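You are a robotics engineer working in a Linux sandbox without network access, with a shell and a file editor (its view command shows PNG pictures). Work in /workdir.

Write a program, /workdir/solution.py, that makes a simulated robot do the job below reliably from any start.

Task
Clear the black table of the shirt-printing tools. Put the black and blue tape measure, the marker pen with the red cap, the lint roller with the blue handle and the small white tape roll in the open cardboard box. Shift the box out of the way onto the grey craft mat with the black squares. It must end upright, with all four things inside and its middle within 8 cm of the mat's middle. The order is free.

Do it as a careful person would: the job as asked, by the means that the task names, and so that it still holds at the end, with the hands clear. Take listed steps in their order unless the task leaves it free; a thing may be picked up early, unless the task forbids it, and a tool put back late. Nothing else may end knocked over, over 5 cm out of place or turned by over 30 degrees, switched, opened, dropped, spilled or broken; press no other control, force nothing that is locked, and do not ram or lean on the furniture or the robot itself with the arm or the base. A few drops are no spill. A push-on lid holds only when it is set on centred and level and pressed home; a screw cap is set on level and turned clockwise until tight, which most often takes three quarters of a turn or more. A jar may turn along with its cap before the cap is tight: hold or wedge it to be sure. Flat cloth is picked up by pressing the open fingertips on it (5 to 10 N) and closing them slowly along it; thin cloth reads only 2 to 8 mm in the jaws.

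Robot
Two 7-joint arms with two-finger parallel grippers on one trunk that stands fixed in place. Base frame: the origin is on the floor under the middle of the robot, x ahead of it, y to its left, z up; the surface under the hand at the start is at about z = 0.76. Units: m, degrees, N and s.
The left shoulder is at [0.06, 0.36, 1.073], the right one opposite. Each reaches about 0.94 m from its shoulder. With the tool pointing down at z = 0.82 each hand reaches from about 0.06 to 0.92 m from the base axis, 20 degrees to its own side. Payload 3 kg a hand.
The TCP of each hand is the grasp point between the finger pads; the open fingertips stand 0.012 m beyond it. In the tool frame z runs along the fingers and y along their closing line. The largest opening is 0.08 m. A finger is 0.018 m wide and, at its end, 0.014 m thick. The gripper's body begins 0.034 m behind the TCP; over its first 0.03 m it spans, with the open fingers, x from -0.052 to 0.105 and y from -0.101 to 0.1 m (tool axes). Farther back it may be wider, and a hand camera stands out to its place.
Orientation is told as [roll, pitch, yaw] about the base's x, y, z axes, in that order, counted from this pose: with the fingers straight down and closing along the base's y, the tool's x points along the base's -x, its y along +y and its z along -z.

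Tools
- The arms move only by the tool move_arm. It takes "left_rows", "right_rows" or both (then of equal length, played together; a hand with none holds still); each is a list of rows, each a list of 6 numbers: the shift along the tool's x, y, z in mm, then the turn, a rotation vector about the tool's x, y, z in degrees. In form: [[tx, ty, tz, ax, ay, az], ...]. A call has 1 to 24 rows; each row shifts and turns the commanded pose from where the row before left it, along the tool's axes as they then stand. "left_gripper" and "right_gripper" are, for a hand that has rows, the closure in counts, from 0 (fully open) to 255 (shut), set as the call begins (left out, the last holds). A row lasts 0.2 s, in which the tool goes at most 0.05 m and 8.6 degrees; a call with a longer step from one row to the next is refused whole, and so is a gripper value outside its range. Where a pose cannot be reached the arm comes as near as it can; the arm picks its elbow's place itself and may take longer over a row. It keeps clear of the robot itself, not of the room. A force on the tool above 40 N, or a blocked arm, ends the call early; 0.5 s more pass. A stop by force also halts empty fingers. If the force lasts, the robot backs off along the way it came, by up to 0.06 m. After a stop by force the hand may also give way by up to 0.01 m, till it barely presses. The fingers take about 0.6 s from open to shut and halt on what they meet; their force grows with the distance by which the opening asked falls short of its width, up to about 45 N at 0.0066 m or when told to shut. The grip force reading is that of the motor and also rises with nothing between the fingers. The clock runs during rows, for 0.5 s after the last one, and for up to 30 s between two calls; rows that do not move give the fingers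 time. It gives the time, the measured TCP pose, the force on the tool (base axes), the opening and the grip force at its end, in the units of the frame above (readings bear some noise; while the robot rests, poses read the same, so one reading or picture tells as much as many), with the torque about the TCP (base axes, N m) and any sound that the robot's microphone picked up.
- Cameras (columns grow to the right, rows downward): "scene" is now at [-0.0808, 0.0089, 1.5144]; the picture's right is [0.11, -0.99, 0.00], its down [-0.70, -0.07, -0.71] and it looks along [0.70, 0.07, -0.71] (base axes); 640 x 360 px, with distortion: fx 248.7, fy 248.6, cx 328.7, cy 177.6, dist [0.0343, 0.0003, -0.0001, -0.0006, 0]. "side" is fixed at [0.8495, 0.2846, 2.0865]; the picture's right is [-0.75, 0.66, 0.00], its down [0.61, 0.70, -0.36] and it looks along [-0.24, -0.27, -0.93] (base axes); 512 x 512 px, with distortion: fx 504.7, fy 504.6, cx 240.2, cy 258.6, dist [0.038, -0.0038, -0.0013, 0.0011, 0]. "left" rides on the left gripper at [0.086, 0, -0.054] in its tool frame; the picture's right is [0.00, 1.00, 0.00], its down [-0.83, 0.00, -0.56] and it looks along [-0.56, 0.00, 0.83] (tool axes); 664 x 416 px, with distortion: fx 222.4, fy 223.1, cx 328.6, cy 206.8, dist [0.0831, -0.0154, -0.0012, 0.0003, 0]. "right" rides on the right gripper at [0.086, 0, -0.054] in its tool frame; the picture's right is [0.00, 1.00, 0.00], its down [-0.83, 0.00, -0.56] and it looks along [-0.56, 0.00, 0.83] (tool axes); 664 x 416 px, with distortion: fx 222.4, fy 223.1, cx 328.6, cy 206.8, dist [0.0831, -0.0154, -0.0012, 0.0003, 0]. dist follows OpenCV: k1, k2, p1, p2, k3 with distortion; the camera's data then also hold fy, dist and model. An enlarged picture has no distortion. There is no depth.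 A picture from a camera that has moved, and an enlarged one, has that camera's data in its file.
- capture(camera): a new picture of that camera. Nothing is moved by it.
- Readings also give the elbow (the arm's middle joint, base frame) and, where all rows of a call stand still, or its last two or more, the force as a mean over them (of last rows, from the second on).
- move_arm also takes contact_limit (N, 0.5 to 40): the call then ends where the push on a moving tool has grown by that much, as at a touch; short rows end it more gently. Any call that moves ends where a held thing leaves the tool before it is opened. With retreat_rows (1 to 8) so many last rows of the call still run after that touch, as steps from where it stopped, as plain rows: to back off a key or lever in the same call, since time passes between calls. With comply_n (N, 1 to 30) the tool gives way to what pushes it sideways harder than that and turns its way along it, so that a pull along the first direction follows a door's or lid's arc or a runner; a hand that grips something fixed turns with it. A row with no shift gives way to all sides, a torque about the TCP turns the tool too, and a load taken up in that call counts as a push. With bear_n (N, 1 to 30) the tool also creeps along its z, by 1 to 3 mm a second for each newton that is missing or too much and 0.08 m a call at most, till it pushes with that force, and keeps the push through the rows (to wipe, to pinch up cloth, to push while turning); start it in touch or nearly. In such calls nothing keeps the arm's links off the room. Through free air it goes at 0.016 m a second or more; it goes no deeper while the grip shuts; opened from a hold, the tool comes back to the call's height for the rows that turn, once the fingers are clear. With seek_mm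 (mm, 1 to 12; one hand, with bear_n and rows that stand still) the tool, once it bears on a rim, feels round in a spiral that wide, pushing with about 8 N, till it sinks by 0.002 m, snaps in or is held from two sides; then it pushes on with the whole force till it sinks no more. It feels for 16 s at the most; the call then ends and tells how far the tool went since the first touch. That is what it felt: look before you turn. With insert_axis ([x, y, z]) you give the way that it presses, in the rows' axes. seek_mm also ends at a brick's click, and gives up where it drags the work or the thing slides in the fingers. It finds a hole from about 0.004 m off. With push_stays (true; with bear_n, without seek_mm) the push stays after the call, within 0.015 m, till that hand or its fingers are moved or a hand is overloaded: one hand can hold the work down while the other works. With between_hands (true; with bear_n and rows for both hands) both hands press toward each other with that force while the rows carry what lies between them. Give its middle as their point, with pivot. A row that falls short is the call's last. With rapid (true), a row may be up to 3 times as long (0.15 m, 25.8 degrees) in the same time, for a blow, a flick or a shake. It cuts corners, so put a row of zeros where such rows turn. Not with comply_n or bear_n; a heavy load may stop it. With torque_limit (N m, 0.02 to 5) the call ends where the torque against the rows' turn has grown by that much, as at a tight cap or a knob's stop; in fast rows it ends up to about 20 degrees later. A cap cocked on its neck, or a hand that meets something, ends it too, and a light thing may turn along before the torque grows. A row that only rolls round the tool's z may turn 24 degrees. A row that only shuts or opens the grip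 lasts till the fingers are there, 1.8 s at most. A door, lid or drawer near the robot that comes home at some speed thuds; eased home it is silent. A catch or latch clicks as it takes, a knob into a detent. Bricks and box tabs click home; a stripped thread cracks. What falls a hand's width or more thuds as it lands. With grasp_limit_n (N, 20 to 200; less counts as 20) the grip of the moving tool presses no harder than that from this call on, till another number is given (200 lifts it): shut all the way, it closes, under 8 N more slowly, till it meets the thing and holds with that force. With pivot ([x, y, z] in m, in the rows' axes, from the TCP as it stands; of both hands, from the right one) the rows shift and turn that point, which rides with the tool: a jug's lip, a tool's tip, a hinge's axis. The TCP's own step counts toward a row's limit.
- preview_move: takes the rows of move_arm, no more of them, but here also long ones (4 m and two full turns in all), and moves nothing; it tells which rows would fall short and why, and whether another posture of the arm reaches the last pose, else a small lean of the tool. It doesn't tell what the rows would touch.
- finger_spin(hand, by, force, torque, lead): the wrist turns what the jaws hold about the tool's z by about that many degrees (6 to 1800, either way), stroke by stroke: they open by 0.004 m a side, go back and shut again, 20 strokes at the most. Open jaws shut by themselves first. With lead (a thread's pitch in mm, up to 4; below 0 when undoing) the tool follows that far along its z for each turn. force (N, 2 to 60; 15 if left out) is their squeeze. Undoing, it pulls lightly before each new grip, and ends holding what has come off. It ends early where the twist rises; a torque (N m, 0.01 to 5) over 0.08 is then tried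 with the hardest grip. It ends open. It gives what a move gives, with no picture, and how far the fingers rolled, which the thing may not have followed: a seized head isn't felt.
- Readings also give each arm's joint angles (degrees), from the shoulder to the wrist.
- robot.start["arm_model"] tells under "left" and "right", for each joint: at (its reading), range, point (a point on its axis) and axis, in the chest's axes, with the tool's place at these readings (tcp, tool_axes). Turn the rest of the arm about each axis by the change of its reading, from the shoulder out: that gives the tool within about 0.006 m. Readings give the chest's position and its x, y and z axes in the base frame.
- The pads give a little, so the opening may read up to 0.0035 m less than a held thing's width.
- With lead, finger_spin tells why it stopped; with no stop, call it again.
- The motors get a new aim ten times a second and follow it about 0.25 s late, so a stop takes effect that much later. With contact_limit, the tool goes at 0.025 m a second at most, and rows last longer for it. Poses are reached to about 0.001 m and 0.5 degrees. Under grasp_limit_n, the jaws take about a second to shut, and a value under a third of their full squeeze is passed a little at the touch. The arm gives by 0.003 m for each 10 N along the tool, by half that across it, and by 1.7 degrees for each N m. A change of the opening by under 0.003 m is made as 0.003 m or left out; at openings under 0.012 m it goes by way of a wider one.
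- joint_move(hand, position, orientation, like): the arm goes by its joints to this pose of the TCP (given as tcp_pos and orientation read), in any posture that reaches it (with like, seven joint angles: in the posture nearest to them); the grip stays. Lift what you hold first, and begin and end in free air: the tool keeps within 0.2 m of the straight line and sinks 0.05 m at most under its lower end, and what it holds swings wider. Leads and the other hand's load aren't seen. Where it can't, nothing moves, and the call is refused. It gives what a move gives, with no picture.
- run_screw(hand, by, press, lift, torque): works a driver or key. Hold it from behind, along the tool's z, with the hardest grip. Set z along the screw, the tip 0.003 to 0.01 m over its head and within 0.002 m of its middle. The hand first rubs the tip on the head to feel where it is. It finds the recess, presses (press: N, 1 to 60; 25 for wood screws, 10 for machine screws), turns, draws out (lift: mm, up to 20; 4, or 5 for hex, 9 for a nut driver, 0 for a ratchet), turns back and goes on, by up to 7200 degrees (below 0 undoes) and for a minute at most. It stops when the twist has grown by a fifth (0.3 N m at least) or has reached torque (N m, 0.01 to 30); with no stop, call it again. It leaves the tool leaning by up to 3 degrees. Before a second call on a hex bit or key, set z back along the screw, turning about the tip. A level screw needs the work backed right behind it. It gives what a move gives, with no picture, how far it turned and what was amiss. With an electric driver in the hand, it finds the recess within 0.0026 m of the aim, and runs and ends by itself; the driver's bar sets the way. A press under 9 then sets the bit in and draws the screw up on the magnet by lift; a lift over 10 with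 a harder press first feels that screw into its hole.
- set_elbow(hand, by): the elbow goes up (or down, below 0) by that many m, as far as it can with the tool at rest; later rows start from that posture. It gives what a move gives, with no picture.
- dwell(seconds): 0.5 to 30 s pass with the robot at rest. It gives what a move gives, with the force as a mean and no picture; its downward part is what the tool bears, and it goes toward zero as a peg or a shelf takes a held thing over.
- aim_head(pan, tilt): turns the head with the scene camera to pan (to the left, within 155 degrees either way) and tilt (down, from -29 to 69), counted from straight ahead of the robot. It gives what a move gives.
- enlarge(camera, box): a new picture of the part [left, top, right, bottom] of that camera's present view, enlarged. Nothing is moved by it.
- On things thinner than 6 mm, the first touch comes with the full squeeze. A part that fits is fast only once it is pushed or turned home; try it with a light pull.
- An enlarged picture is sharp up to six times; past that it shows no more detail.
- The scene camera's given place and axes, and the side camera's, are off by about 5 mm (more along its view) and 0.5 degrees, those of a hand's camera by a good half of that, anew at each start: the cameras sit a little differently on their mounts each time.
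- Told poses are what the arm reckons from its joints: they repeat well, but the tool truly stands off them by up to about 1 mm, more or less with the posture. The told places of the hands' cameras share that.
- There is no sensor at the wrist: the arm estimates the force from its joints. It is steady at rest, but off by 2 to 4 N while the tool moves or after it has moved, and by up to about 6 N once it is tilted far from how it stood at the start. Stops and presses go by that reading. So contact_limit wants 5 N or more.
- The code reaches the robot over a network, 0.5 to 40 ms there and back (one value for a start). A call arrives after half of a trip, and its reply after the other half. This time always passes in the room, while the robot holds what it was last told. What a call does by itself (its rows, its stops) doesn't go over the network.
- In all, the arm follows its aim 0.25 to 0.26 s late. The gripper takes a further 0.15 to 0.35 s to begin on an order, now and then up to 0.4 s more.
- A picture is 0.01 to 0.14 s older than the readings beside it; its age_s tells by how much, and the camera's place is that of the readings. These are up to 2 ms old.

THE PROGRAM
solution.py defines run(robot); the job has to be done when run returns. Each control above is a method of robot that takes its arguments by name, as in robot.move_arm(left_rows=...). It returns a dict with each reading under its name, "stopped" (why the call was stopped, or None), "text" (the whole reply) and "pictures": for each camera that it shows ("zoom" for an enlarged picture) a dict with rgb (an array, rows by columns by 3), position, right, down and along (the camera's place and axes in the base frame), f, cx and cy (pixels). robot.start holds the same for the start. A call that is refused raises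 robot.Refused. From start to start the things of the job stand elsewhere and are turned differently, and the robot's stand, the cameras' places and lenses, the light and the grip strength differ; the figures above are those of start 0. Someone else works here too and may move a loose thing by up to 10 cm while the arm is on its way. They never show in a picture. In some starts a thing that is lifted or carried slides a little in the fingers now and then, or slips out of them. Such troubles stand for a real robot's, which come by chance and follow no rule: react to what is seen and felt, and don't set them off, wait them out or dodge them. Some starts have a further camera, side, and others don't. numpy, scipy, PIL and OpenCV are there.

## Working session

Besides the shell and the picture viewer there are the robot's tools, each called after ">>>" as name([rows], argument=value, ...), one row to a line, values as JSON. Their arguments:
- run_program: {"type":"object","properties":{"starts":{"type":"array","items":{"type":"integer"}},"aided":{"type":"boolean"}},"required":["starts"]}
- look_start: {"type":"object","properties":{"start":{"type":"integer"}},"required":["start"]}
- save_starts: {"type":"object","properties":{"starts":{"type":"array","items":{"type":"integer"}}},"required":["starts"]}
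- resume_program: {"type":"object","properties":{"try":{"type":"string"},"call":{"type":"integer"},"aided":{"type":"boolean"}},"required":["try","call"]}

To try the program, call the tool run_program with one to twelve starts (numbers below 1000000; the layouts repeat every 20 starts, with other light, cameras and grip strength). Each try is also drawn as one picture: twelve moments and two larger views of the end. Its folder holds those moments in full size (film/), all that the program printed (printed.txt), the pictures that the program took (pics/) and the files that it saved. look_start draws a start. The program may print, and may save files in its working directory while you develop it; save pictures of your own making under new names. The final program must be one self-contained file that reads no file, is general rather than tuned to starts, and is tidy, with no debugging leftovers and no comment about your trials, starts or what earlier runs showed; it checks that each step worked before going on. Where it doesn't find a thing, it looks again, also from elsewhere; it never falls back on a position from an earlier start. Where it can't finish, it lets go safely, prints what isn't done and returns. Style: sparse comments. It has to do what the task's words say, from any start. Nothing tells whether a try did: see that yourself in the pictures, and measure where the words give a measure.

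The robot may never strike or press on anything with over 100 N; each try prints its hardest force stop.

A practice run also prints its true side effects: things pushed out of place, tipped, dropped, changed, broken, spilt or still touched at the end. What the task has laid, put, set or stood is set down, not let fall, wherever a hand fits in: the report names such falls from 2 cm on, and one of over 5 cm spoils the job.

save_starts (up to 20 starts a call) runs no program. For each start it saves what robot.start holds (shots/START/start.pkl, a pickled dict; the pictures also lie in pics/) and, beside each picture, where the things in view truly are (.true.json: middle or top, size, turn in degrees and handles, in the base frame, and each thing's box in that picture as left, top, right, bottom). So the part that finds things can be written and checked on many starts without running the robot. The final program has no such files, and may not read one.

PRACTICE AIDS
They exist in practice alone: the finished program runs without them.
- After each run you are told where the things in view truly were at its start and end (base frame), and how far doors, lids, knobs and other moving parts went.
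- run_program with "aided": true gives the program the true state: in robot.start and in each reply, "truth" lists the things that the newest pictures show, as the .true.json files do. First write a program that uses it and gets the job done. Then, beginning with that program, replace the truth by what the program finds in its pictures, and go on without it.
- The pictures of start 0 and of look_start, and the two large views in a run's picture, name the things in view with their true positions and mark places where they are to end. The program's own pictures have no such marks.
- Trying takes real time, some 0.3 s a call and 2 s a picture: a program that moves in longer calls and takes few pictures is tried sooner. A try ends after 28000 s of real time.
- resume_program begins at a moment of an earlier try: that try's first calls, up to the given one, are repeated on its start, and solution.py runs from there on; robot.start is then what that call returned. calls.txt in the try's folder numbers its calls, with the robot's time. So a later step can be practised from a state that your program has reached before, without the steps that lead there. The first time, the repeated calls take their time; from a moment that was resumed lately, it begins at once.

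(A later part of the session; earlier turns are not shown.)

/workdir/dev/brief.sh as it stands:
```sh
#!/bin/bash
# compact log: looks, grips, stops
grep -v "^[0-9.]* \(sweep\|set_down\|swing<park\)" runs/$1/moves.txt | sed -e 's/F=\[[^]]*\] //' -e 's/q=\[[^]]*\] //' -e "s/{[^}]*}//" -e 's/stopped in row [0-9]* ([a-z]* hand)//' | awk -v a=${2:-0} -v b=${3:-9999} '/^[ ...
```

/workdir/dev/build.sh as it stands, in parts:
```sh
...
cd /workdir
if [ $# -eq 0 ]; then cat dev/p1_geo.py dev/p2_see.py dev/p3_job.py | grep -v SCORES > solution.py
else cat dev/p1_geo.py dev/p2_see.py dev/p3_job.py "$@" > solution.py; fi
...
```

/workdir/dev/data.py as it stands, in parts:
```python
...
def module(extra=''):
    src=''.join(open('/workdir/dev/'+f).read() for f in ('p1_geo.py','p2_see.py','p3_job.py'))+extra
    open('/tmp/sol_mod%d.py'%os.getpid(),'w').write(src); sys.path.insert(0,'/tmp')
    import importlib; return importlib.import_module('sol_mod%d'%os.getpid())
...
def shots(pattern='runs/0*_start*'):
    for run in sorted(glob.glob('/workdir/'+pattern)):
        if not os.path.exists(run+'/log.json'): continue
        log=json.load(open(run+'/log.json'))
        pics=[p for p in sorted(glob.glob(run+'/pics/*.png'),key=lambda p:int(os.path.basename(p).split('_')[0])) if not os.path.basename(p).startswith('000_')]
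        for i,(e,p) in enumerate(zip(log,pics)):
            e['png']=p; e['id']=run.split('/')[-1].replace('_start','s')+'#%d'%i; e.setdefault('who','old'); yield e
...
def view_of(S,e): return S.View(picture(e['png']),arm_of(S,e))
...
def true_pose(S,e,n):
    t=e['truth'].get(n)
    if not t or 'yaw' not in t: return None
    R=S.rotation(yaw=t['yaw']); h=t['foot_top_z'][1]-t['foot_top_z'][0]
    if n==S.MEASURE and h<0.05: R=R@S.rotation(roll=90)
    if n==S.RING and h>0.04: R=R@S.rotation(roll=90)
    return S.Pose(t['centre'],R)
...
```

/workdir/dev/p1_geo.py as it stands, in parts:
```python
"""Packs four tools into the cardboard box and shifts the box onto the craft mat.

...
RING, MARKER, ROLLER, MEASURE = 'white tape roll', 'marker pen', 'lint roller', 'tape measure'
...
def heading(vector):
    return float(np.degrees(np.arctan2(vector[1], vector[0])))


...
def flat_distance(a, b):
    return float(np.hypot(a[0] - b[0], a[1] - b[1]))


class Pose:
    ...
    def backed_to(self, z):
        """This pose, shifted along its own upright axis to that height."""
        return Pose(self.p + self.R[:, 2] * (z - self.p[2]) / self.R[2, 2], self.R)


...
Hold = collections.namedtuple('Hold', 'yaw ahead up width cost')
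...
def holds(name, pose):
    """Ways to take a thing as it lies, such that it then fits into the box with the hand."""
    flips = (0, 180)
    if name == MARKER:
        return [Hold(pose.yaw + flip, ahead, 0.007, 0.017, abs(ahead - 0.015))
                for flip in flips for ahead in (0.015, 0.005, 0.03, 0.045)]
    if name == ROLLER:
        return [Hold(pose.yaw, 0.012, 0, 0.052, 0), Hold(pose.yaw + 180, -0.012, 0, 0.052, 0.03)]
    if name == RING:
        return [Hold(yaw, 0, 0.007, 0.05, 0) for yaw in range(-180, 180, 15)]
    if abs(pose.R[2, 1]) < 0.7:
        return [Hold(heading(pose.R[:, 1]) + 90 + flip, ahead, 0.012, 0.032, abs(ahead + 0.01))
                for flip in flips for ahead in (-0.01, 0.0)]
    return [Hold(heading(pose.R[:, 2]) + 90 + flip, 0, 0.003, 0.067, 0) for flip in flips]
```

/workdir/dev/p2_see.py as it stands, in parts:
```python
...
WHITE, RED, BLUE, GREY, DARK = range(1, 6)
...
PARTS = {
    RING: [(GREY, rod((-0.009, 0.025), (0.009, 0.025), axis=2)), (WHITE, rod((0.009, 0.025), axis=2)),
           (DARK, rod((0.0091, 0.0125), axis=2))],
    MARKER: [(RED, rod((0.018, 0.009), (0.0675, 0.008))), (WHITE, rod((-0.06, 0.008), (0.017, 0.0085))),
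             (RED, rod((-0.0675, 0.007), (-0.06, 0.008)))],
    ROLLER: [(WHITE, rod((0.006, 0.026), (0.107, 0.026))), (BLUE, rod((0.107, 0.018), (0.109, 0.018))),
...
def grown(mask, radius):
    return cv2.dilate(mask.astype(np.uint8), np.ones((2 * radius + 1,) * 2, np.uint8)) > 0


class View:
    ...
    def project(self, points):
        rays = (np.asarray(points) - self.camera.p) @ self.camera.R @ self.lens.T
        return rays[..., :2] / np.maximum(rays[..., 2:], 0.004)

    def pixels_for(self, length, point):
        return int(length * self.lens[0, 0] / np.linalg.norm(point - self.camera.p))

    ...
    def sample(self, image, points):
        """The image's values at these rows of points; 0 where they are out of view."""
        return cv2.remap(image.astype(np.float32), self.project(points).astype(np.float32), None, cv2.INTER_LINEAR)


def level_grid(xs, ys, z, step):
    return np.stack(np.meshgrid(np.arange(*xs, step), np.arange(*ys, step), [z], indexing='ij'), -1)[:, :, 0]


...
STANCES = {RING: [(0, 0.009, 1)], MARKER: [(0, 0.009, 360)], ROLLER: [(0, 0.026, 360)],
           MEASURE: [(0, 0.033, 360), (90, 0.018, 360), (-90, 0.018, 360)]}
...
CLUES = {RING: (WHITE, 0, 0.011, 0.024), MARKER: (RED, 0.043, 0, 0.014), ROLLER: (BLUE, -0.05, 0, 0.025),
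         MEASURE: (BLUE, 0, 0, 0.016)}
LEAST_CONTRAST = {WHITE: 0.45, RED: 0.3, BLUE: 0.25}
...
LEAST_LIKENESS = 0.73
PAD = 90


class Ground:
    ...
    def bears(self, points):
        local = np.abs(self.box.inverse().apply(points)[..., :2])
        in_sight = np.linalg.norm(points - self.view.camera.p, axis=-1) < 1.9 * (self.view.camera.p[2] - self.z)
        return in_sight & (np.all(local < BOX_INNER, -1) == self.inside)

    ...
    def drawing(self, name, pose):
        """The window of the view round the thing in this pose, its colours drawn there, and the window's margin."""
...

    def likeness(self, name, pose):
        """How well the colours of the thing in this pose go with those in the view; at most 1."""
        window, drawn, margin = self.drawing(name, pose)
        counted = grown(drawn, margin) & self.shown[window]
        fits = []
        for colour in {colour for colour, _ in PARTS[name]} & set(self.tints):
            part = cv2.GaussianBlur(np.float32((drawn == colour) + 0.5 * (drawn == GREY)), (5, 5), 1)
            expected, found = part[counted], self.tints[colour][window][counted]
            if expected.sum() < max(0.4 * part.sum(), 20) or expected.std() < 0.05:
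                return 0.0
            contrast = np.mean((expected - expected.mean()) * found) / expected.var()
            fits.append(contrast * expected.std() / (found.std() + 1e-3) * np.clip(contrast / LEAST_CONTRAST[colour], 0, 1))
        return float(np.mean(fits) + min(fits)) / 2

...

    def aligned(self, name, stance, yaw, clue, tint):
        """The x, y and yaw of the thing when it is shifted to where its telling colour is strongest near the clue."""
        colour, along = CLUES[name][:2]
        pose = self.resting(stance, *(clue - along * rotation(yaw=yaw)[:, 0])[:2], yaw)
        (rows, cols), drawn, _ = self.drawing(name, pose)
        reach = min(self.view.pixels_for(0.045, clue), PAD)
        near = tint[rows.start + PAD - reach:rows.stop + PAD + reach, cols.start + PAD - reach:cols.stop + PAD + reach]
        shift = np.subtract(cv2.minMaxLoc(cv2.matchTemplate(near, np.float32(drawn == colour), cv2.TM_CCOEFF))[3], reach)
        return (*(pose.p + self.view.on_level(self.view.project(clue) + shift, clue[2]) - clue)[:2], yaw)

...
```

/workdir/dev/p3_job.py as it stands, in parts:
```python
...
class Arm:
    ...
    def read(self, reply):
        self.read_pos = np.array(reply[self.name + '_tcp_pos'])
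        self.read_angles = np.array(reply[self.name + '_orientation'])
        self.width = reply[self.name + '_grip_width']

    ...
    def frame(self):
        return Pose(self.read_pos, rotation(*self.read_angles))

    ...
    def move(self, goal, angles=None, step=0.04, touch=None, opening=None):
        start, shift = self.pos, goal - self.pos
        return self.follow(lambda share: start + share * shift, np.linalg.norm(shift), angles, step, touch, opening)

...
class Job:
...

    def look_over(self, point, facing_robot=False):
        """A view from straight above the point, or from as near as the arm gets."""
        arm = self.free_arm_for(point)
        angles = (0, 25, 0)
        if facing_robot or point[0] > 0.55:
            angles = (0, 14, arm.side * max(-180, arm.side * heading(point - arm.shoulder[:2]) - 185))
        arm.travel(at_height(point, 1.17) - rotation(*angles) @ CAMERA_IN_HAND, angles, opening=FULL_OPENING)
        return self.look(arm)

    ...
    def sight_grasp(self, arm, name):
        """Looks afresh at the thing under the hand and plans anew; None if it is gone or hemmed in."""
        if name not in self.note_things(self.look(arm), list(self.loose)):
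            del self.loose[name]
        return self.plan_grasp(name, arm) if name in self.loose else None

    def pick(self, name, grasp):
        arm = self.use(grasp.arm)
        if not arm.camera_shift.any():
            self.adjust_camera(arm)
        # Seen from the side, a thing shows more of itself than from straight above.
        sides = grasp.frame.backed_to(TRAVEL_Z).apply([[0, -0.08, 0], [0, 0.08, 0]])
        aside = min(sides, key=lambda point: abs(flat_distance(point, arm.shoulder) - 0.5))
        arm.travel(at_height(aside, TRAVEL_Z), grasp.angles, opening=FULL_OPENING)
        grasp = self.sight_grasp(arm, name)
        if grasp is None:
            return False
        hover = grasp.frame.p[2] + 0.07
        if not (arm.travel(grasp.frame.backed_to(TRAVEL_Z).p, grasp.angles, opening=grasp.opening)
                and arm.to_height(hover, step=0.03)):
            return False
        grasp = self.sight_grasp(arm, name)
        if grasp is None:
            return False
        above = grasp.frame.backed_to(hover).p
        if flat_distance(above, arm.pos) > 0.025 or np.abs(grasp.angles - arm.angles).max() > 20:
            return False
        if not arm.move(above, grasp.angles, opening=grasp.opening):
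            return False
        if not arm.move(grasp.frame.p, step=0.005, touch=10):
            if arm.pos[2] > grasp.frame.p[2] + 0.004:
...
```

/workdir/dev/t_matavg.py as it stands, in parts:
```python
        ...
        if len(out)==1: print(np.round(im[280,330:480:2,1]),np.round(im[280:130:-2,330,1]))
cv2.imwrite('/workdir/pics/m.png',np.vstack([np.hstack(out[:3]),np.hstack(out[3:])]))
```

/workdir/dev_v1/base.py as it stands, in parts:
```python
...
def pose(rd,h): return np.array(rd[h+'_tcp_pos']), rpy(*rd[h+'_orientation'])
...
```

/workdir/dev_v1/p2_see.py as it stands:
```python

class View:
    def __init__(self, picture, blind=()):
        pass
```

```bash
cd /workdir && bash dev/brief.sh 018_start63 245 320; echo; grep "tape m\|marker" runs/018_start54/moves.txt | tail -4; python3 - <<'EOF'
import json
L=json.load(open('/workdir/runs/018_start63/log.json'))
for i in (29,30,31,32,33): print(i,L[i]['truth'].get('tape measure'), L[i]['loose'].get('tape measure'))
L=json.load(open('/workdir/runs/018_start54/log.json'))
print(L[-1]['truth'].get('marker pen'),L[-2]['truth'].get('marker pen'))
EOF
```

```text
245.5 swing<pick right 3  [ 0.3737 -0.2551  1.0098] [0.3, 0.2, -22.6] w=0.062  
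247.0 pick<load_next right 5  [ 0.374  -0.255   0.8751] [0.1, 0.1, -22.6] w=0.062  
   look #28 sight_grasp<pick
      white  0.42 d403 | marker 0.00 d-1 | lint r 0.00 d-1 | tape m 0.97* d4
250.2 pick<load_next right 1  [ 0.377  -0.2544  0.8748] [0.1, 0.2, -22.1] w=0.062  
253.5 pick<load_next right 14  [ 0.377  -0.2548  0.8052] [0.0, 0.1, -22.2] w=0.062  
255.1 grip<pick right 1  [ 0.377  -0.2549  0.8051] [0.1, 0.1, -22.2] w=0.0322  
256.9 pick<load_next right 9  [ 0.377  -0.2546  0.9555] [-0.1, 0.0, -22.2] w=0.0 : the held thing left the tool; the commanded pose is 
258.9 swing<stow right 2  [ 0.377  -0.2545  1.0111] [-0.1, -0.1, -22.2] w=0.0  
260.3 swing<stow right 2  [ 0.3765 -0.2547  1.0703] [-0.2, 0.0, -22.1] w=0.08  
   look #29 stow<load_next
      box 0.97 [ 2.5 -2. ] yaw 0.2 tilt 0.0 true (-90.0, 1)
      white  0.43 d225 | marker 0.00 d-1 | lint r 0.31 d455 | tape m 0.85* d3
263.7 swing<pick right 4  [ 0.4084 -0.1236  1.0103] [-0.2, -0.3, -15.9] w=0.08  
   look #30 sight_grasp<pick
      white  0.41 d219 | marker 0.00 d-1 | lint r 0.00 d-1 | tape m 0.95* d3
268.8 swing<pick right 13  [ 0.3874 -0.2009  1.0104] [0.1, 0.0, 74.3] w=0.08  
270.5 pick<load_next right 6  [ 0.387  -0.2011  0.8513] [-0.1, 0.0, 74.3] w=0.08  
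   look #31 sight_grasp<pick
      white  0.43 d351 | marker 0.00 d-1 | lint r 0.00 d-1 | tape m 0.88* d4
275.2 swing<pick right 6  [ 0.3872 -0.2012  1.0107] [0.0, -0.1, 74.3] w=0.08  
278.5 swing<pick right 14  [ 0.3966 -0.1204  1.0106] [0.2, 0.1, 172.7] w=0.08  
   look #32 sight_grasp<pick
      white  0.30 d705 | marker 0.00 d-1 | lint r 0.28 d566 | tape m 0.91* d4
281.4 swing<pick right 3  [ 0.3866 -0.2002  1.0102] [-0.2, 0.1, 167.1] w=0.08  
283.1 pick<load_next right 6  [ 0.3869 -0.1999  0.8515] [0.0, 0.1, 167.1] w=0.08  
   look #33 sight_grasp<pick
      white  0.00 d-1 | marker 0.00 d-1 | lint r 0.00 d-1 | tape m 0.90* d3
287.3 swing<pick right 6  [ 0.3863 -0.1999  1.01  ] [0.0, 0.1, 167.1] w=0.08  
290.5 swing<pick right 13  [ 0.4614 -0.2276  1.0108] [0.0, 0.3, 71.2] w=0.08  
   look #34 sight_grasp<pick
      white  0.46 d225 | marker 0.00 d-1 | lint r 0.00 d-1 | tape m 0.92* d4
295.3 swing<pick right 12  [ 0.387  -0.2004  1.0102] [0.2, -0.2, -11.2] w=0.08  
297.1 pick<load_next right 6  [ 0.387  -0.2005  0.851 ] [0.0, -0.1, -11.3] w=0.08  
   look #35 sight_grasp<pick
      white  0.28 d354 | marker 0.00 d-1 | lint r 0.00 d-1 | tape m 0.94* d4
301.3 swing<pick right 6  [ 0.3866 -0.2001  1.0107] [0.1, 0.0, -11.3] w=0.08  
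304.3 swing<pick right 12  [ 0.4649 -0.2247  1.0104] [0.0, 0.1, 72.1] w=0.08  
   look #36 sight_grasp<pick
      white  0.45 d226 | marker 0.00 d-1 | lint r 0.00 d-1 | tape m 0.92* d3
309.2 swing<pick right 12  [ 0.3876 -0.2016  1.0105] [0.1, -0.2, -12.7] w=0.08  
310.9 pick<load_next right 6  [ 0.3872 -0.2007  0.8515] [0.0, -0.2, -12.4] w=0.08  
   look #37 sight_grasp<pick
      white  0.28 d354 | marker 0.00 d-1 | lint r 0.00 d-1 | tape m 0.94* d4
315.7 swing<pick right 6  [ 0.3871 -0.2013  1.0104] [0.1, -0.2, -12.4] w=0.08  
318.6 swing<pick right 12  [ 0.465  -0.2246  1.0107] [-0.2, 0.1, 72.4] w=0.08  
   look #38 sight_grasp<pick
      white  0.48 d224 | marker 0.00 d-1 | lint r 0.00 d-1 | tape m 0.91* d4

      white  0.91* d2 | marker 0.86* d2 | lint r 1.01* d5 | tape m 0.69 d5
      white  0.46 d337 | marker 0.24 d478 | lint r 0.30 d798 | tape m 0.34 d345
      white  0.47 d394 | marker 0.00 d-1 | lint r 0.00 d-1 | tape m 0.34 d359
      white  0.23 d474 | marker 0.00 d-1 | lint r 0.00 d-1 | tape m 0.39 d322
29 {'name': 'tape measure', 'centre': [0.387, -0.204, 0.776], 'size': [0.072, 0.032, 0.067], 'yaw': -17.0, 'tilt': 90, 'foot_top_z': [0.76, 0.792]} None
30 {'name': 'tape measure', 'centre': [0.387, -0.204, 0.776], 'size': [0.072, 0.032, 0.067], 'yaw': -17.0, 'tilt': 90, 'foot_top_z': [0.76, 0.792]} [[0.38690670790444304, -0.20085087346191394, 0.778], [[0.9625980435027162, 5.551115123125783e-17, 0.2709335834567994], [-0.2709335834567994, 1.1102230246251565e-16, 0.9625980435027162], [0.0, -0.9999999999999998, 1.1102230246251565e-16]]]
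31 {'name': 'tape measure', 'centre': [0.387, -0.204, 0.776], 'size': [0.072, 0.032, 0.067], 'yaw': -17.0, 'tilt': 90, 'foot_top_z': [0.76, 0.792]} [[0.3877171944853206, -0.20120084251417997, 0.778], [[0.26926406161661876, -1.6653345369377348e-16, 0.963066386663828], [0.963066386663828, 1.1102230246251565e-16, -0.26926406161661876], [-5.551115123125783e-17, 1.0, 2.220446049250313e-16]]]
32 {'name': 'tape measure', 'centre': [0.387, -0.204, 0.776], 'size': [0.072, 0.032, 0.067], 'yaw': -17.0, 'tilt': 90, 'foot_top_z': [0.76, 0.792]} [[0.3869995680266385, -0.199941056080061, 0.778], [[0.9918378205507816, 1.3877787807814457e-17, 0.12750583408250735], [-0.12750583408250737, 1.6653345369377348e-16, 0.9918378205507815], [0.0, -1.0, 1.6653345369377348e-16]]]
33 {'name': 'tape measure', 'centre': [0.387, -0.204, 0.776], 'size': [0.072, 0.032, 0.067], 'yaw': -17.0, 'tilt': 90, 'foot_top_z': [0.76, 0.792]} [[0.38683354353631283, -0.19962006227148407, 0.778], [[0.9748685441169431, 4.163336342344337e-17, 0.22278088268815088], [-0.22278088268815088, 1.6653345369377348e-16, 0.9748685441169431], [0.0, -1.0, 1.6653345369377348e-16]]]
{'name': 'marker pen', 'centre': [0.895, 0.089, 0.777], 'size': [0.135, 0.02, 0.018], 'yaw': -38.0, 'tilt': 144, 'foot_top_z': [0.763, 0.791]} {'name': 'marker pen', 'centre': [0.895, 0.089, 0.777], 'size': [0.135, 0.02, 0.018], 'yaw': -38.0, 'tilt': 144, 'foot_top_z': [0.763, 0.791]}
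```

```bash
cd /workdir && python3 - <<'EOF'
p='dev/p1_geo.py'; s=open(p).read()
old="    return [Hold(heading(pose.R[:, 2]) + 90 + flip, 0, 0.003, 0.067, 0) for flip in flips]"
new="    return [Hold(heading(pose.R[:, 2]) + turn, 0, 0.003, 0.067, 0) for turn in (0, 90, 180, 270)]"
assert old in s; s=s.replace(old,new); open(p,'w').write(s)
p='dev/p3_job.py'; s=open(p).read()
old="""        grasp = self.sight_grasp(arm, name)
        if grasp is None:
            return False
        above = grasp.frame.backed_to(hover).p
        if flat_distance(above, arm.pos) > 0.025 or np.abs(grasp.angles - arm.angles).max() > 20:
            return False
        if not arm.move(above, grasp.angles, opening=grasp.opening):
            return False
"""
new="""        planned_for, fresh = self.loose[name], self.sight_grasp(arm, name)
        if fresh is None:
            return False
        if flat_distance(fresh.frame.p, grasp.frame.p) < 0.025 and np.abs(fresh.angles - arm.angles).max() < 20:
            grasp = fresh
        elif flat_distance(planned_for.p, self.loose[name].p) < 0.008:
            self.loose[name] = planned_for
        else:
            return False
        if not arm.move(grasp.frame.backed_to(hover).p, grasp.angles, opening=grasp.opening):
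            return False
"""
assert old in s; s=s.replace(old,new); open(p,'w').write(s)
EOF
cat > dev/t_slips.py <<'EOF'
import glob,re,json,numpy as np
for run in sorted(glob.glob('/workdir/runs/01[0-9]_*')):
    try: lines=open(run+'/moves.txt').read().split('\n'); L=json.load(open(run+'/log.json'))
    except: continue
    tg=None; name=None
    for i,l in enumerate(lines):
        m=re.match(r'\s+look #(\d+)',l)
        if m: k=int(m.group(1))
        m=re.match(r'([\d.]+) (\S+) (\w+) \d+ (\{.*?\}) \[(.*?)\] .*w=([\d.]+)',l)
        if not m: continue
        t=float(m.group(1)); p=np.array(m.group(5).split(),float)
        if m.group(2).startswith('grip<pick'): tg=t; pg=p; kk=k
        if 'held thing left' in l and tg:
            T=L[kk]['truth']; n=min((n for n in T if n in('tape measure','marker pen','lint roller','white tape roll')),key=lambda n:np.linalg.norm(np.array(T[n]['centre'])[:2]-pg[:2]))
            after=next((e['truth'][n] for e in L[k+1:] if n in e['truth']),None)
            print(run[-11:],n[:10],'dt %.1f'%(t-tg),p.round(2),'->',after and (after['centre'],after['tilt'],'off %.0f'%(1000*np.linalg.norm(np.array(after['centre'])[:2]-p[:2]))))
EOF
python3 dev/t_slips.py
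```

```text
/011_start1 tape measu dt 1.5 [ 0.36 -0.25  0.92] -> ([0.345, -0.246, 0.793], 1, 'off 20')
011_start11 marker pen dt 9.8 [0.65 0.04 0.96] -> ([0.64, 0.039, 0.777], 1, 'off 10')
/011_start6 white tape dt 1.5 [0.38 0.42 0.88] -> ([0.381, 0.447, 0.769], 0, 'off 24')
/011_start6 white tape dt 1.5 [0.38 0.45 0.9 ] -> ([0.363, 0.431, 0.769], 0, 'off 23')
/011_start6 white tape dt 1.7 [0.37 0.42 0.91] -> ([0.374, 0.424, 0.769], 0, 'off 1')
/011_start6 marker pen dt 1.7 [0.4  0.11 0.91] -> ([0.4, 0.102, 0.768], 36, 'off 8')
014_start23 white tape dt 6.3 [0.63 0.05 0.99] -> ([0.637, 0.045, 0.777], 1, 'off 5')
014_start23 tape measu dt 1.1 [ 0.38 -0.26  0.9 ] -> ([0.386, -0.262, 0.793], 1, 'off 9')
014_start26 marker pen dt 1.6 [0.41 0.12 0.9 ] -> ([0.44, 0.052, 0.768], 54, 'off 71')
014_start26 lint rolle dt 1.4 [0.32 0.04 0.88] -> ([0.317, 0.053, 0.786], 6, 'off 13')
014_start26 tape measu dt 1.2 [ 0.46 -0.3   0.89] -> ([0.465, -0.298, 0.793], 1, 'off 4')
014_start26 tape measu dt 1.4 [ 0.46 -0.3   0.93] -> ([0.453, -0.298, 0.793], 1, 'off 8')
014_start28 lint rolle dt 1.4 [0.32 0.09 0.89] -> ([0.318, 0.106, 0.786], 6, 'off 14')
014_start28 lint rolle dt 1.5 [0.32 0.1  0.91] -> ([0.32, 0.136, 0.786], 6, 'off 36')
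014_start28 lint rolle dt 4.4 [0.55 0.05 1.05] -> ([0.473, 0.067, 0.786], 47, 'off 81')
014_start28 tape measu dt 1.4 [ 0.31 -0.13  0.92] -> ([0.315, -0.114, 0.793], 1, 'off 14')
014_start29 white tape dt 4.1 [0.48 0.47 1.03] -> ([0.445, 0.494, 0.769], 0, 'off 39')
014_start30 marker pen dt 8.1 [0.7  0.03 1.07] -> ([0.703, -0.002, 0.777], 162, 'off 36')
014_start30 tape measu dt 1.8 [ 0.37 -0.38  0.94] -> ([0.375, -0.405, 0.793], 1, 'off 21')
014_start30 tape measu dt 1.3 [ 0.38 -0.42  0.9 ] -> ([0.374, -0.422, 0.793], 1, 'off 7')
014_start31 marker pen dt 7.7 [0.65 0.05 0.99] -> ([0.633, 0.05, 0.777], 1, 'off 18')
014_start31 tape measu dt 1.5 [ 0.36 -0.32  0.91] -> ([0.324, -0.34, 0.776], 90, 'off 38')
014_start31 tape measu dt 1.7 [ 0.35 -0.29  0.9 ] -> ([0.354, -0.303, 0.776], 90, 'off 13')
014_start31 tape measu dt 2.5 [ 0.38 -0.26  0.99] -> ([0.413, -0.257, 0.776], 90, 'off 37')
014_start33 tape measu dt 1.4 [ 0.33 -0.2   0.9 ] -> ([0.325, -0.209, 0.793], 1, 'off 12')
014_start33 tape measu dt 1.5 [ 0.33 -0.2   0.92] -> ([0.324, -0.216, 0.793], 1, 'off 12')
015_start20 marker pen dt 2.6 [0.35 0.17 1.01] -> ([0.294, 0.157, 0.768], 36, 'off 59')
015_start20 white tape dt 3.9 [0.6  0.43 1.01] -> ([0.633, 0.17, 0.785], 90, 'off 265')
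017_start40 marker pen dt 1.8 [0.38 0.17 0.94] -> ([0.361, 0.168, 0.768], 36, 'off 18')
017_start46 white tape dt 4.1 [0.53 0.33 1.03] -> ([0.517, 0.342, 0.769], 180, 'off 13')
017_start46 marker pen dt 1.4 [0.4  0.11 0.88] -> ([0.394, 0.114, 0.769], 0, 'off 2')
017_start46 lint rolle dt 4.6 [ 0.48 -0.    1.04] -> ([0.523, 0.109, 0.786], 96, 'off 120')
017_start46 lint rolle dt 1.3 [0.52 0.1  0.89] -> ([0.519, 0.118, 0.786], 84, 'off 15')
017_start46 lint rolle dt 3.7 [0.57 0.08 1.02] -> ([0.56, 0.097, 0.786], 84, 'off 20')
017_start47 white tape dt 14.4 [0.71 0.04 0.84] -> ([0.707, 0.043, 0.777], 1, 'off 2')
017_start47 lint rolle dt 4.2 [0.52 0.   1.04] -> ([0.493, 0.033, 0.786], 51, 'off 46')
018_start52 lint rolle dt 3.5 [0.34 0.01 1.02] -> ([0.311, 0.096, 0.786], 17, 'off 93')
018_start55 white tape dt 2.4 [0.43 0.53 1.  ] -> ([0.43, 0.529, 0.769], 0, 'off 1')
018_start55 white tape dt 7.8 [0.7  0.01 1.06] -> ([0.695, 0.015, 0.777], 1, 'off 4')
018_start55 marker pen dt 2.0 [0.42 0.32 0.94] -> ([0.402, 0.342, 0.769], 18, 'off 24')
018_start55 tape measu dt 3.5 [ 0.45 -0.24  1.02] -> ([0.419, -0.304, 0.793], 1, 'off 69')
018_start60 lint rolle dt 1.5 [ 0.27 -0.01  0.91] -> ([0.284, 0.018, 0.786], 28, 'off 35')
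018_start60 lint rolle dt 1.5 [0.28 0.01 0.89] -> ([0.285, 0.031, 0.786], 28, 'off 24')
018_start60 tape measu dt 1.2 [ 0.35 -0.26  0.88] -> ([0.349, -0.263, 0.793], 1, 'off 4')
018_start63 white tape dt 4.2 [0.52 0.21 1.04] -> ([0.506, 0.253, 0.769], 0, 'off 43')
018_start63 white tape dt 4.6 [0.64 0.03 1.07] -> ([0.625, 0.071, 0.776], 1, 'off 44')
018_start63 tape measu dt 1.3 [ 0.38 -0.25  0.9 ] -> ([0.383, -0.26, 0.793], 1, 'off 6')
018_start63 tape measu dt 1.8 [ 0.38 -0.25  0.96] -> ([0.387, -0.204, 0.776], 90, 'off 52')
```

```bash
cd /workdir && cat > dev/crops.py <<'EOF'
import sys; sys.path.insert(0,'/workdir/dev')
from data import *
S=module()
name={'r':S.RING,'m':S.MARKER,'t':S.MEASURE,'l':S.ROLLER}[sys.argv[1]]
out=[];last=None
for e in shots(sys.argv[2]):
    T=true_pose(S,e,name); mat=e['truth'].get('craft mat')
    if T is None or T.p[2]>0.8 or T.p[0]<0.42 or T.p[1]<0.15 or e['load']: continue
    if not e['who'].startswith(('look_over','sight')): continue
    key=(e['id'].split('#')[0],tuple(np.round(T.p[:2],2)),round(e['tcp'][2],1))
    if key==last: continue
    v=view_of(S,e); c=v.project(T.p); r=max(v.pixels_for(0.08,T.p),10)
    if not(r<c[0]<664-r and r<c[1]<416-r): continue
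    last=key
    im=v.rgb[int(c[1]-r):int(c[1]+r),int(c[0]-r):int(c[0]+r)]
    im=cv2.resize(np.uint8(np.clip(im,0,255))[:,:,::-1],(160,160),interpolation=cv2.INTER_CUBIC).copy()
    cv2.putText(im,e['id'][3:]+' %.2f'%e['tcp'][2],(2,10),0,0.35,(0,255,0),1); out.append(im)
out=out[::max(1,len(out)//40)][:48]
while len(out)%8: out.append(np.zeros((160,160,3),np.uint8))
cv2.imwrite('pics/m.png',np.vstack([np.hstack(out[i:i+8]) for i in range(0,len(out),8)]))
EOF
python3 dev/crops.py r 'runs/015_*'; cp pics/m.png pics/m1.png; python3 dev/crops.py m 'runs/015_*'
```

```text
(no output)
```

View /workdir/pics/m1.png

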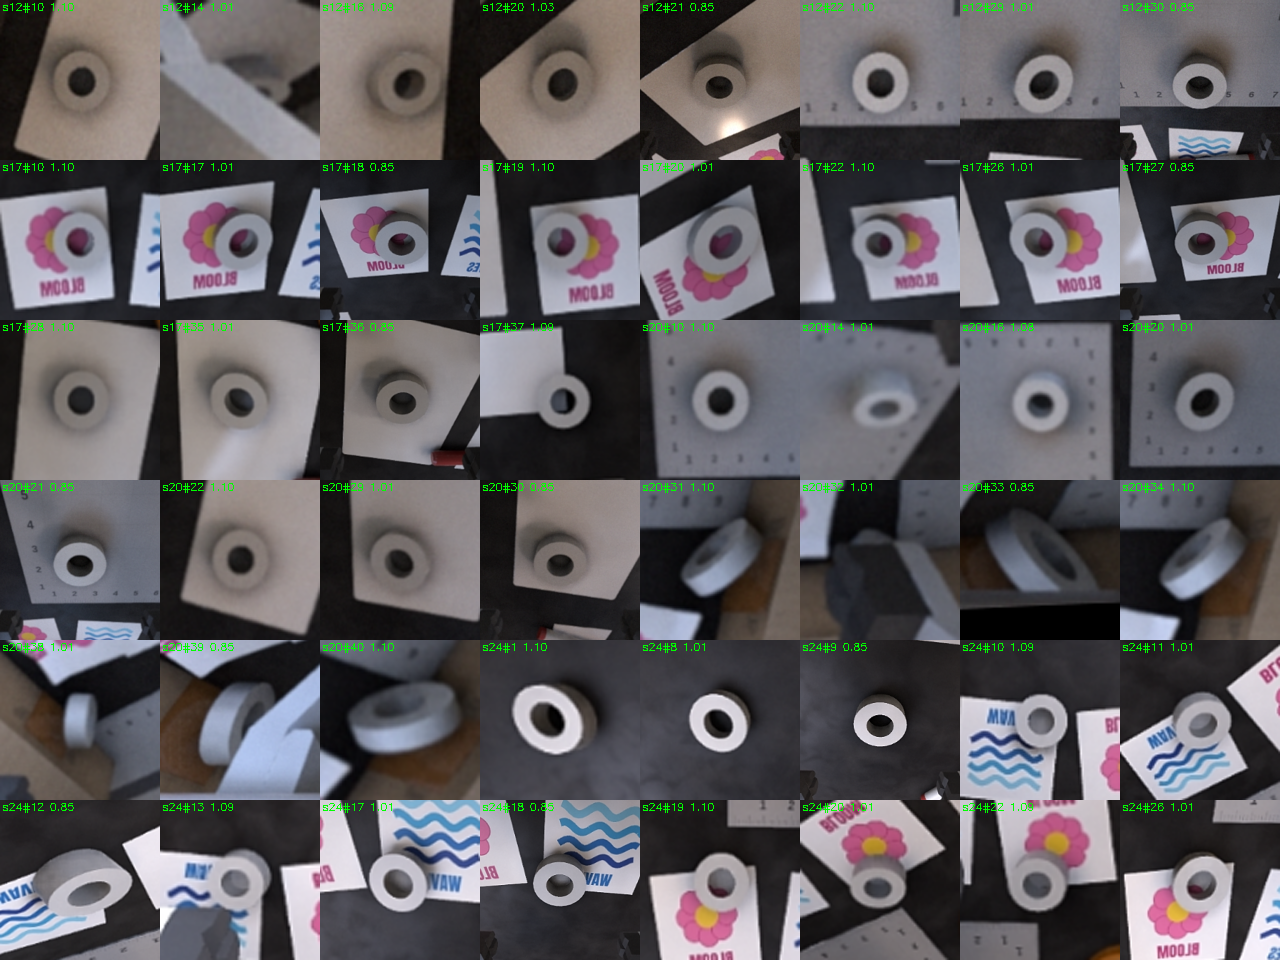

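View /workdir/pics/m.png

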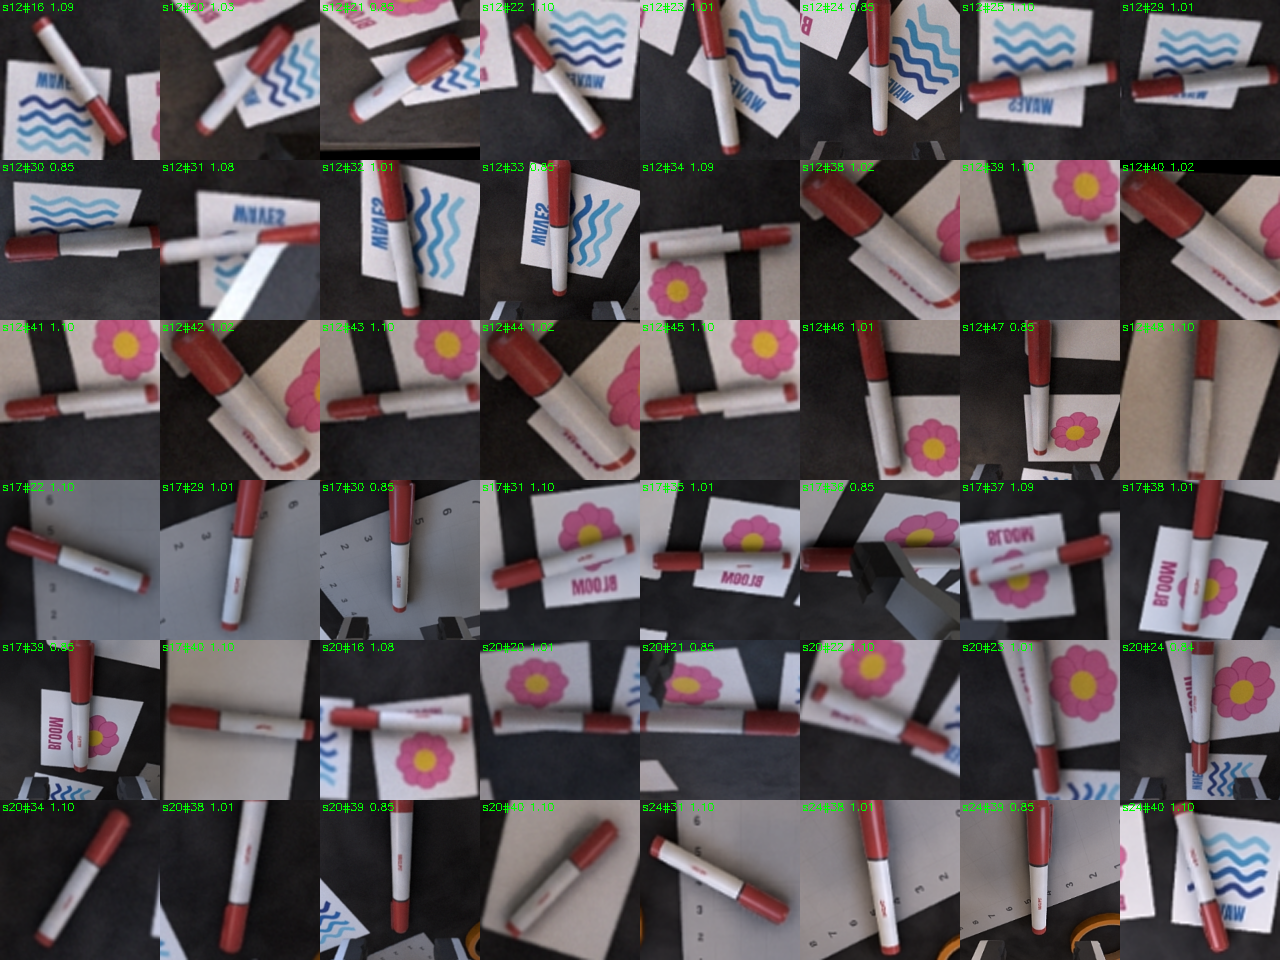

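```bash
cd /workdir && cp dev/p2_see.py keep/p2_before_pale.py
cat > dev/t_pale.py <<'EOF'
# things test without expectations; usage: t_pale.py out.pkl every pattern...
import sys; sys.path.insert(0,'/workdir/dev')
import t_things as T, pickle, multiprocessing as mp
from data import *
if __name__=='__main__':
    L=[e for p in sys.argv[3:] for e in shots(p) if not e['load'] and e['who'].startswith(('look_over','sight','stow'))][::int(sys.argv[2])]
    print(len(L))
    with mp.Pool(2) as p: R=sum(p.map(T.one,L,chunksize=4),[])
    pickle.dump(R,open(sys.argv[1],'wb')); pickle.dump(R,open('/tmp/things.pkl','wb'))
EOF
time python3 dev/t_pale.py /tmp/pale0.pkl 1 'runs/015_*' && python3 dev/r_things.py x | cut -c1-700
```

```text
208
time [1.33 1.76 3.42]
== white tape roll
 table 152 located 109 accepted 45 score [0.53 0.54 0.59 0.71] d [2.25 4.25 6.67] yaw [0. 0. 0.]
    missed [('015s12#10', 0.48, 262, 1), ('015s12#13', 0.45, 323, 33), ('015s12#16', 0.44, 322, 33), ('015s12#17', 0.47, 328, 47), ('015s12#18', 0.5, 270, 25), ('015s12#19', 0.46, 200, 44), ('015s12#20', 0.42, 264, 12), ('015s12#21', 0.46, 56, 30), ('015s12#22', 0.73, 2, 1), ('015s12#26', 0.52, 166, 40), ('015s12#31', 0.65, 1, 1), ('015s12#35', 0.72, 3, 40), ('015s12#36', 0.67, 2, 34), ('015s12#37', 0.54, 1, 47), ('015s12#38', 0.73, 3, 21), ('015s12#39', 0.64, 684, 37), ('015s12#41', 0.63, 684, 38), ('015s12#42', 0.71, 2, 19), ('015s12#43', 0.65, 687, 38), ('015s12#44', 0.68, 2, 19)]
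  false [('015s12#43', 0.65, 687, 0, 1.0, '', ''), ('015s12#25', 0.64, 610, 0, 0.5, '', ''), ('015s12#39', 0.64, 684, 0, 1.0, '', ''), ('015s12#41', 0.63, 684, 0, 1.0, '', ''), ('015s17#14', 0.55, 38, 0, 1.0, '', ''), ('015s17#13', 0.54, 37, 0, 1.0, '', ''), ('015s7#22', 0.53, 271, 0, 0.2, '', ''), ('015s17#38', 0.53, 162, 0, 0.0, '', ''), ('015s20#32', 0.53, 120, 45, 0.0, '', 'stance'), ('015s7#34', 0.53, 266, 0, 1.0, '', '')]
== marker pen
 table 157 located 144 accepted 80 score [0.52 0.58 0.63 0.75] d [ 2.54  5.08 10.08] yaw [1.1  2.85 7.02]
    missed [('015s12#3', 0.7, 5, 50), ('015s12#12', 0.98, 34, 48), ('015s12#16', 0.71, 1, 3), ('015s12#18', 0.68, 2, 14), ('015s12#19', 0.67, 4, 21), ('015s12#22', 0.66, 4, 21), ('015s12#25', 0.67, 2, 2), ('015s12#26', 0.67, 1, 26), ('015s12#27', 0.69, 2, 16), ('015s12#28', 0.63, 2, 16), ('015s12#29', 0.71, 5, 39), ('015s12#37', 0.72, 4, 35), ('015s12#39', 0.7, 4, 20), ('015s12#41', 0.7, 3, 20), ('015s12#43', 0.7, 4, 20), ('015s12#45', 0.7, 4, 20), ('015s12#48', 0.58, 1, 3), ('015s12#50', 0.6, 2, 22), ('015s12#51', 0.67, 3, 42), ('015s17#13', 0.65, 4, 3)]
  false [('015s12#12', 0.98, 34, 4, 1.0, '', ''), ('015s12#35', 0.65, 91, 175, 0.4, '', ''), ('015s17#36', 0.63, 85, 172, 0.5, '', ''), ('015s20#27', 0.61, 26, 29, 1.0, '', ''), ('015s24#28', 0.6, 40, 178, 1.0, '', ''), ('015s20#17', 0.58, 91, 173, 0.7, '', ''), ('015s17#33', 0.57, 87, 178, 1.0, '', ''), ('015s17#31', 0.56, 86, 178, 1.0, '', ''), ('015s17#34', 0.55, 88, 178, 1.0, '', ''), ('015s20#21', 0.55, 51, 54, 0.8, '', '')]
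== lint roller
 table 53 located 53 accepted 53 score [0.82 0.83 0.88 0.94] d [ 3.98  6.11 10.1 ] yaw [0.51 1.44 2.98]
    missed []
  false [('015s12#9', 0.69, 20, 20, 0.6, '', ''), ('015s7#40', 0.65, 33, 3, 0.5, '', ''), ('015s20#36', 0.38, 16, 12, 0.5, '', ''), ('015s12#14', 0.35, 156, 168, 0.1, '', ''), ('015s7#31', 0.34, 253, 26, 0.5, '', ''), ('015s24#40', 0.31, 124, 125, 0.5, '', ''), ('015s7#10', 0.29, 117, 129, 0.4, '', ''), ('015s12#27', 0.28, 466, 169, 0.2, '', ''), ('015s24#20', 0.28, 468, 172, 0.0, '', ''), ('015s24#17', 0.27, 114, 103, 0.5, '', '')]
== tape measure
 table 61 located 57 accepted 54 score [0.63 0.66 0.75 0.9 ] d [4.53 7.2  8.76] yaw [1.53 4.64 7.92]
    missed [('015s12#22', 0.51, 328, 55), ('015s12#28', 0.62, 322, 47), ('015s12#41', 0.72, 8, 53), ('015s24#1', 0.63, 5, 28), ('015s24#5', 0.65, 7, 37), ('015s24#23', 0.82, 19, 48), ('015s24#41', 0.82, 19, 48)]
  false [('015s24#41', 0.82, 19, 13, 1.0, '', 'stance'), ('015s24#23', 0.82, 19, 14, 1.0, '', 'stance'), ('015s7#31', 0.75, 23, 15, 0.9, '', 'stance'), ('015s17#5', 0.72, 19, 11, 0.7, '', 'stance'), ('015s7#29', 0.7, 324, 13, 0.5, '', 'stance'), ('015s7#38', 0.69, 363, 80, 0.0, '', ''), ('015s17#10', 0.68, 29, 4, 0.7, '', 'stance'), ('015s17#13', 0.67, 271, 36, 0.0, '', ''), ('015s7#19', 0.63, 324, 37, 0.0, '', ''), ('015s24#13', 0.63, 264, 90, 0.0, '', '')]
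real	2m29.482s
user	4m49.735s
sys	0m2.046s
```

```bash
cd /workdir && python3 - <<'EOF'
p='dev/p2_see.py'; s=open(p).read()
a=s.index("    def likeness(self, name, pose):"); b=s.index("    def aligned(self")
new='''    def agreement(self, colour, part, window, counted):
        """How well the colour in the counted pixels of the window goes with this drawn part."""
        part = cv2.GaussianBlur(np.float32(part), (5, 5), 1)
        expected, found = part[counted], self.tints[colour][window][counted]
        if expected.sum() < 20 or expected.std() < 0.05:
            return 0.0
        contrast = np.mean((expected - expected.mean()) * found) / expected.var()
        return contrast * expected.std() / (found.std() + 1e-3) * np.clip(contrast / LEAST_CONTRAST[colour], 0, 1)

    def likeness(self, name, pose):
        """How well the colours of the thing in this pose go with those in the view; at most 1."""
        window, drawn, margin = self.drawing(name, pose)
        shown, fits = self.shown[window], {}
        for colour in {colour for colour, _ in PARTS[name]} & set(self.tints):
            part = (drawn == colour) + 0.5 * (drawn == GREY)
            if part[shown].sum() <= 0.4 * part.sum():
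                return 0.0
            fits[colour] = self.agreement(colour, part, window, grown(drawn, margin) & shown)
        if WHITE in fits and not self.inside:
            # On paper or on the mat, white stands out only against the thing's own other parts.
            others = ~np.isin(drawn, (0, WHITE, GREY))
            within = self.agreement(WHITE, ~others, window, (others | (drawn == WHITE)) & shown)
            fits[WHITE] = max(fits[WHITE], PALE * within)
        return float(np.mean(list(fits.values())) + min(fits.values())) / 2

    def clues(self, name, count=5, step=0.004):
        """The places that look most like the thing's telling patch."""
        colour, _, inner, outer = CLUES[name]
        grid = level_grid((0.2, 1.15), (-0.65, 0.8), self.z + STANCES[name][0][1] + 0.006, step)
        shown = self.view.sample(self.shown, grid)
        tint = self.view.sample(self.tints[colour] * self.shown, grid)
        radius = np.linalg.norm(level_grid((-0.048, 0.05), (-0.048, 0.05), 0, step), axis=2)

        def mean(kernel):
            return cv2.filter2D(tint, -1, np.float32(kernel)) / (cv2.filter2D(shown, -1, np.float32(kernel)) + 0.01)

        patch, rest = mean((radius >= inner) & (radius <= outer)), mean((radius > outer + 0.004) & (radius < outer + 0.02))
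        strength = patch - rest
        if inner:
            hole, dimmest = mean(radius < inner), cv2.erode(tint, np.uint8(np.abs(radius - 0.018) < 0.002))
            strength = np.maximum(patch - np.maximum(rest, hole), dimmest - hole)
        strength *= (shown > 0.5) * self.bears(grid)
        peaks = (strength == cv2.dilate(strength, np.ones((13, 13)))) & (strength > LEAST_CONTRAST[colour] / 15)
        return list(grid[peaks][np.argsort(-strength[peaks])[:count]])

'''
s=s[:a]+new+s[b:]
s=s.replace("PAD = 90\n","PAD = 90\nPALE = 0.9\n")
old="        reach = min(self.view.pixels_for(0.045, clue), PAD)\n"
new="        reach = min(self.view.pixels_for(0.004 if name == RING else 0.045, clue), PAD)\n"
assert old in s; s=s.replace(old,new)
open(p,'w').write(s)
EOF
time python3 dev/t_pale.py /tmp/pale1.pkl 1 'runs/015_*' && python3 dev/r_things.py x | cut -c1-700
```

```text
208
time [1.4  1.79 3.19]
== white tape roll
 table 152 located 148 accepted 147 score [0.68 0.78 0.81 0.87] d [1.87 3.92 6.42] yaw [0. 0. 0.]
    missed [('015s17#5', 0.68, 6, 44), ('015s20#35', 0.39, 103, 34), ('015s20#37', 0.32, 104, 11), ('015s20#41', 0.37, 100, 34), ('015s20#43', 0.35, 91, 11)]
  false [('015s20#14', 0.53, 214, 0, 1.0, '', ''), ('015s12#47', 0.51, 270, 0, 0.0, '', ''), ('015s17#38', 0.51, 162, 0, 0.0, '', ''), ('015s20#23', 0.49, 525, 0, 0.0, '', ''), ('015s20#32', 0.48, 187, 74, 0.0, '', 'stance'), ('015s7#32', 0.48, 265, 0, 0.0, '', ''), ('015s17#32', 0.47, 316, 0, 0.0, '', ''), ('015s17#30', 0.46, 210, 0, 0.0, '', ''), ('015s7#21', 0.46, 199, 0, 0.0, '', ''), ('015s12#14', 0.45, 335, 0, 0.0, '', '')]
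== marker pen
 table 157 located 141 accepted 140 score [0.7  0.79 0.81 0.87] d [1.83 4.13 8.74] yaw [0.65 1.79 5.3 ]
    missed [('015s12#3', 0.7, 5, 50), ('015s12#12', 0.98, 34, 48), ('015s12#46', 0.73, 85, 19), ('015s17#31', 0.83, 84, 2), ('015s17#33', 0.84, 86, 10), ('015s17#34', 0.77, 88, 23), ('015s17#35', 0.83, 85, 31), ('015s17#37', 0.84, 87, 23), ('015s17#38', 0.73, 86, 20), ('015s20#20', 0.8, 83, 42), ('015s24#31', 0.81, 87, 3), ('015s24#38', 0.65, 86, 20), ('015s7#15', 0.84, 87, 13), ('015s7#16', 0.77, 86, 35), ('015s7#19', 0.83, 85, 29), ('015s7#20', 0.74, 85, 19), ('015s7#21', 0.72, 84, 26)]
  false [('015s12#12', 0.98, 34, 4, 1.0, '', ''), ('015s7#15', 0.84, 87, 177, 1.0, '', ''), ('015s17#33', 0.84, 86, 178, 1.0, '', ''), ('015s17#37', 0.84, 87, 180, 1.0, '', ''), ('015s17#31', 0.83, 84, 178, 1.0, '', ''), ('015s17#35', 0.83, 85, 178, 1.0, '', ''), ('015s7#19', 0.83, 85, 177, 1.0, '', ''), ('015s24#33', 0.82, 89, 178, 0.4, '', ''), ('015s20#17', 0.81, 88, 180, 0.7, '', ''), ('015s24#31', 0.81, 87, 177, 1.0, '', '')]
== lint roller
 table 53 located 53 accepted 53 score [0.82 0.83 0.88 0.94] d [ 3.98  6.11 10.1 ] yaw [0.51 1.44 2.98]
    missed []
  false [('015s12#9', 0.69, 20, 20, 0.6, '', ''), ('015s7#40', 0.65, 33, 3, 0.5, '', ''), ('015s12#14', 0.45, 155, 169, 0.1, '', ''), ('015s20#42', 0.44, 15, 11, 0.5, '', ''), ('015s20#36', 0.38, 16, 12, 0.5, '', ''), ('015s20#28', 0.37, 142, 120, 0.2, '', ''), ('015s20#37', 0.36, 128, 109, 0.1, '', ''), ('015s20#43', 0.35, 137, 120, 0.2, '', ''), ('015s20#19', 0.35, 126, 109, 0.2, '', ''), ('015s20#21', 0.33, 584, 176, 0.0, '', '')]
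== tape measure
 table 61 located 57 accepted 54 score [0.63 0.66 0.75 0.9 ] d [4.53 7.2  8.76] yaw [1.53 4.64 7.92]
    missed [('015s12#22', 0.51, 328, 55), ('015s12#28', 0.62, 322, 47), ('015s12#41', 0.72, 8, 53), ('015s24#1', 0.63, 5, 28), ('015s24#5', 0.65, 7, 37), ('015s24#23', 0.82, 19, 48), ('015s24#41', 0.82, 19, 48)]
  false [('015s24#41', 0.82, 19, 13, 1.0, '', 'stance'), ('015s24#23', 0.82, 19, 14, 1.0, '', 'stance'), ('015s7#31', 0.75, 23, 15, 0.9, '', 'stance'), ('015s17#5', 0.72, 19, 11, 0.7, '', 'stance'), ('015s7#29', 0.7, 324, 13, 0.5, '', 'stance'), ('015s7#38', 0.69, 363, 80, 0.0, '', ''), ('015s17#10', 0.68, 29, 4, 0.7, '', 'stance'), ('015s17#13', 0.67, 271, 36, 0.0, '', ''), ('015s7#19', 0.63, 324, 37, 0.0, '', ''), ('015s7#33', 0.63, 28, 86, 0.3, '', 'stance')]
real	2m35.262s
user	5m3.404s
sys	0m0.813s
```

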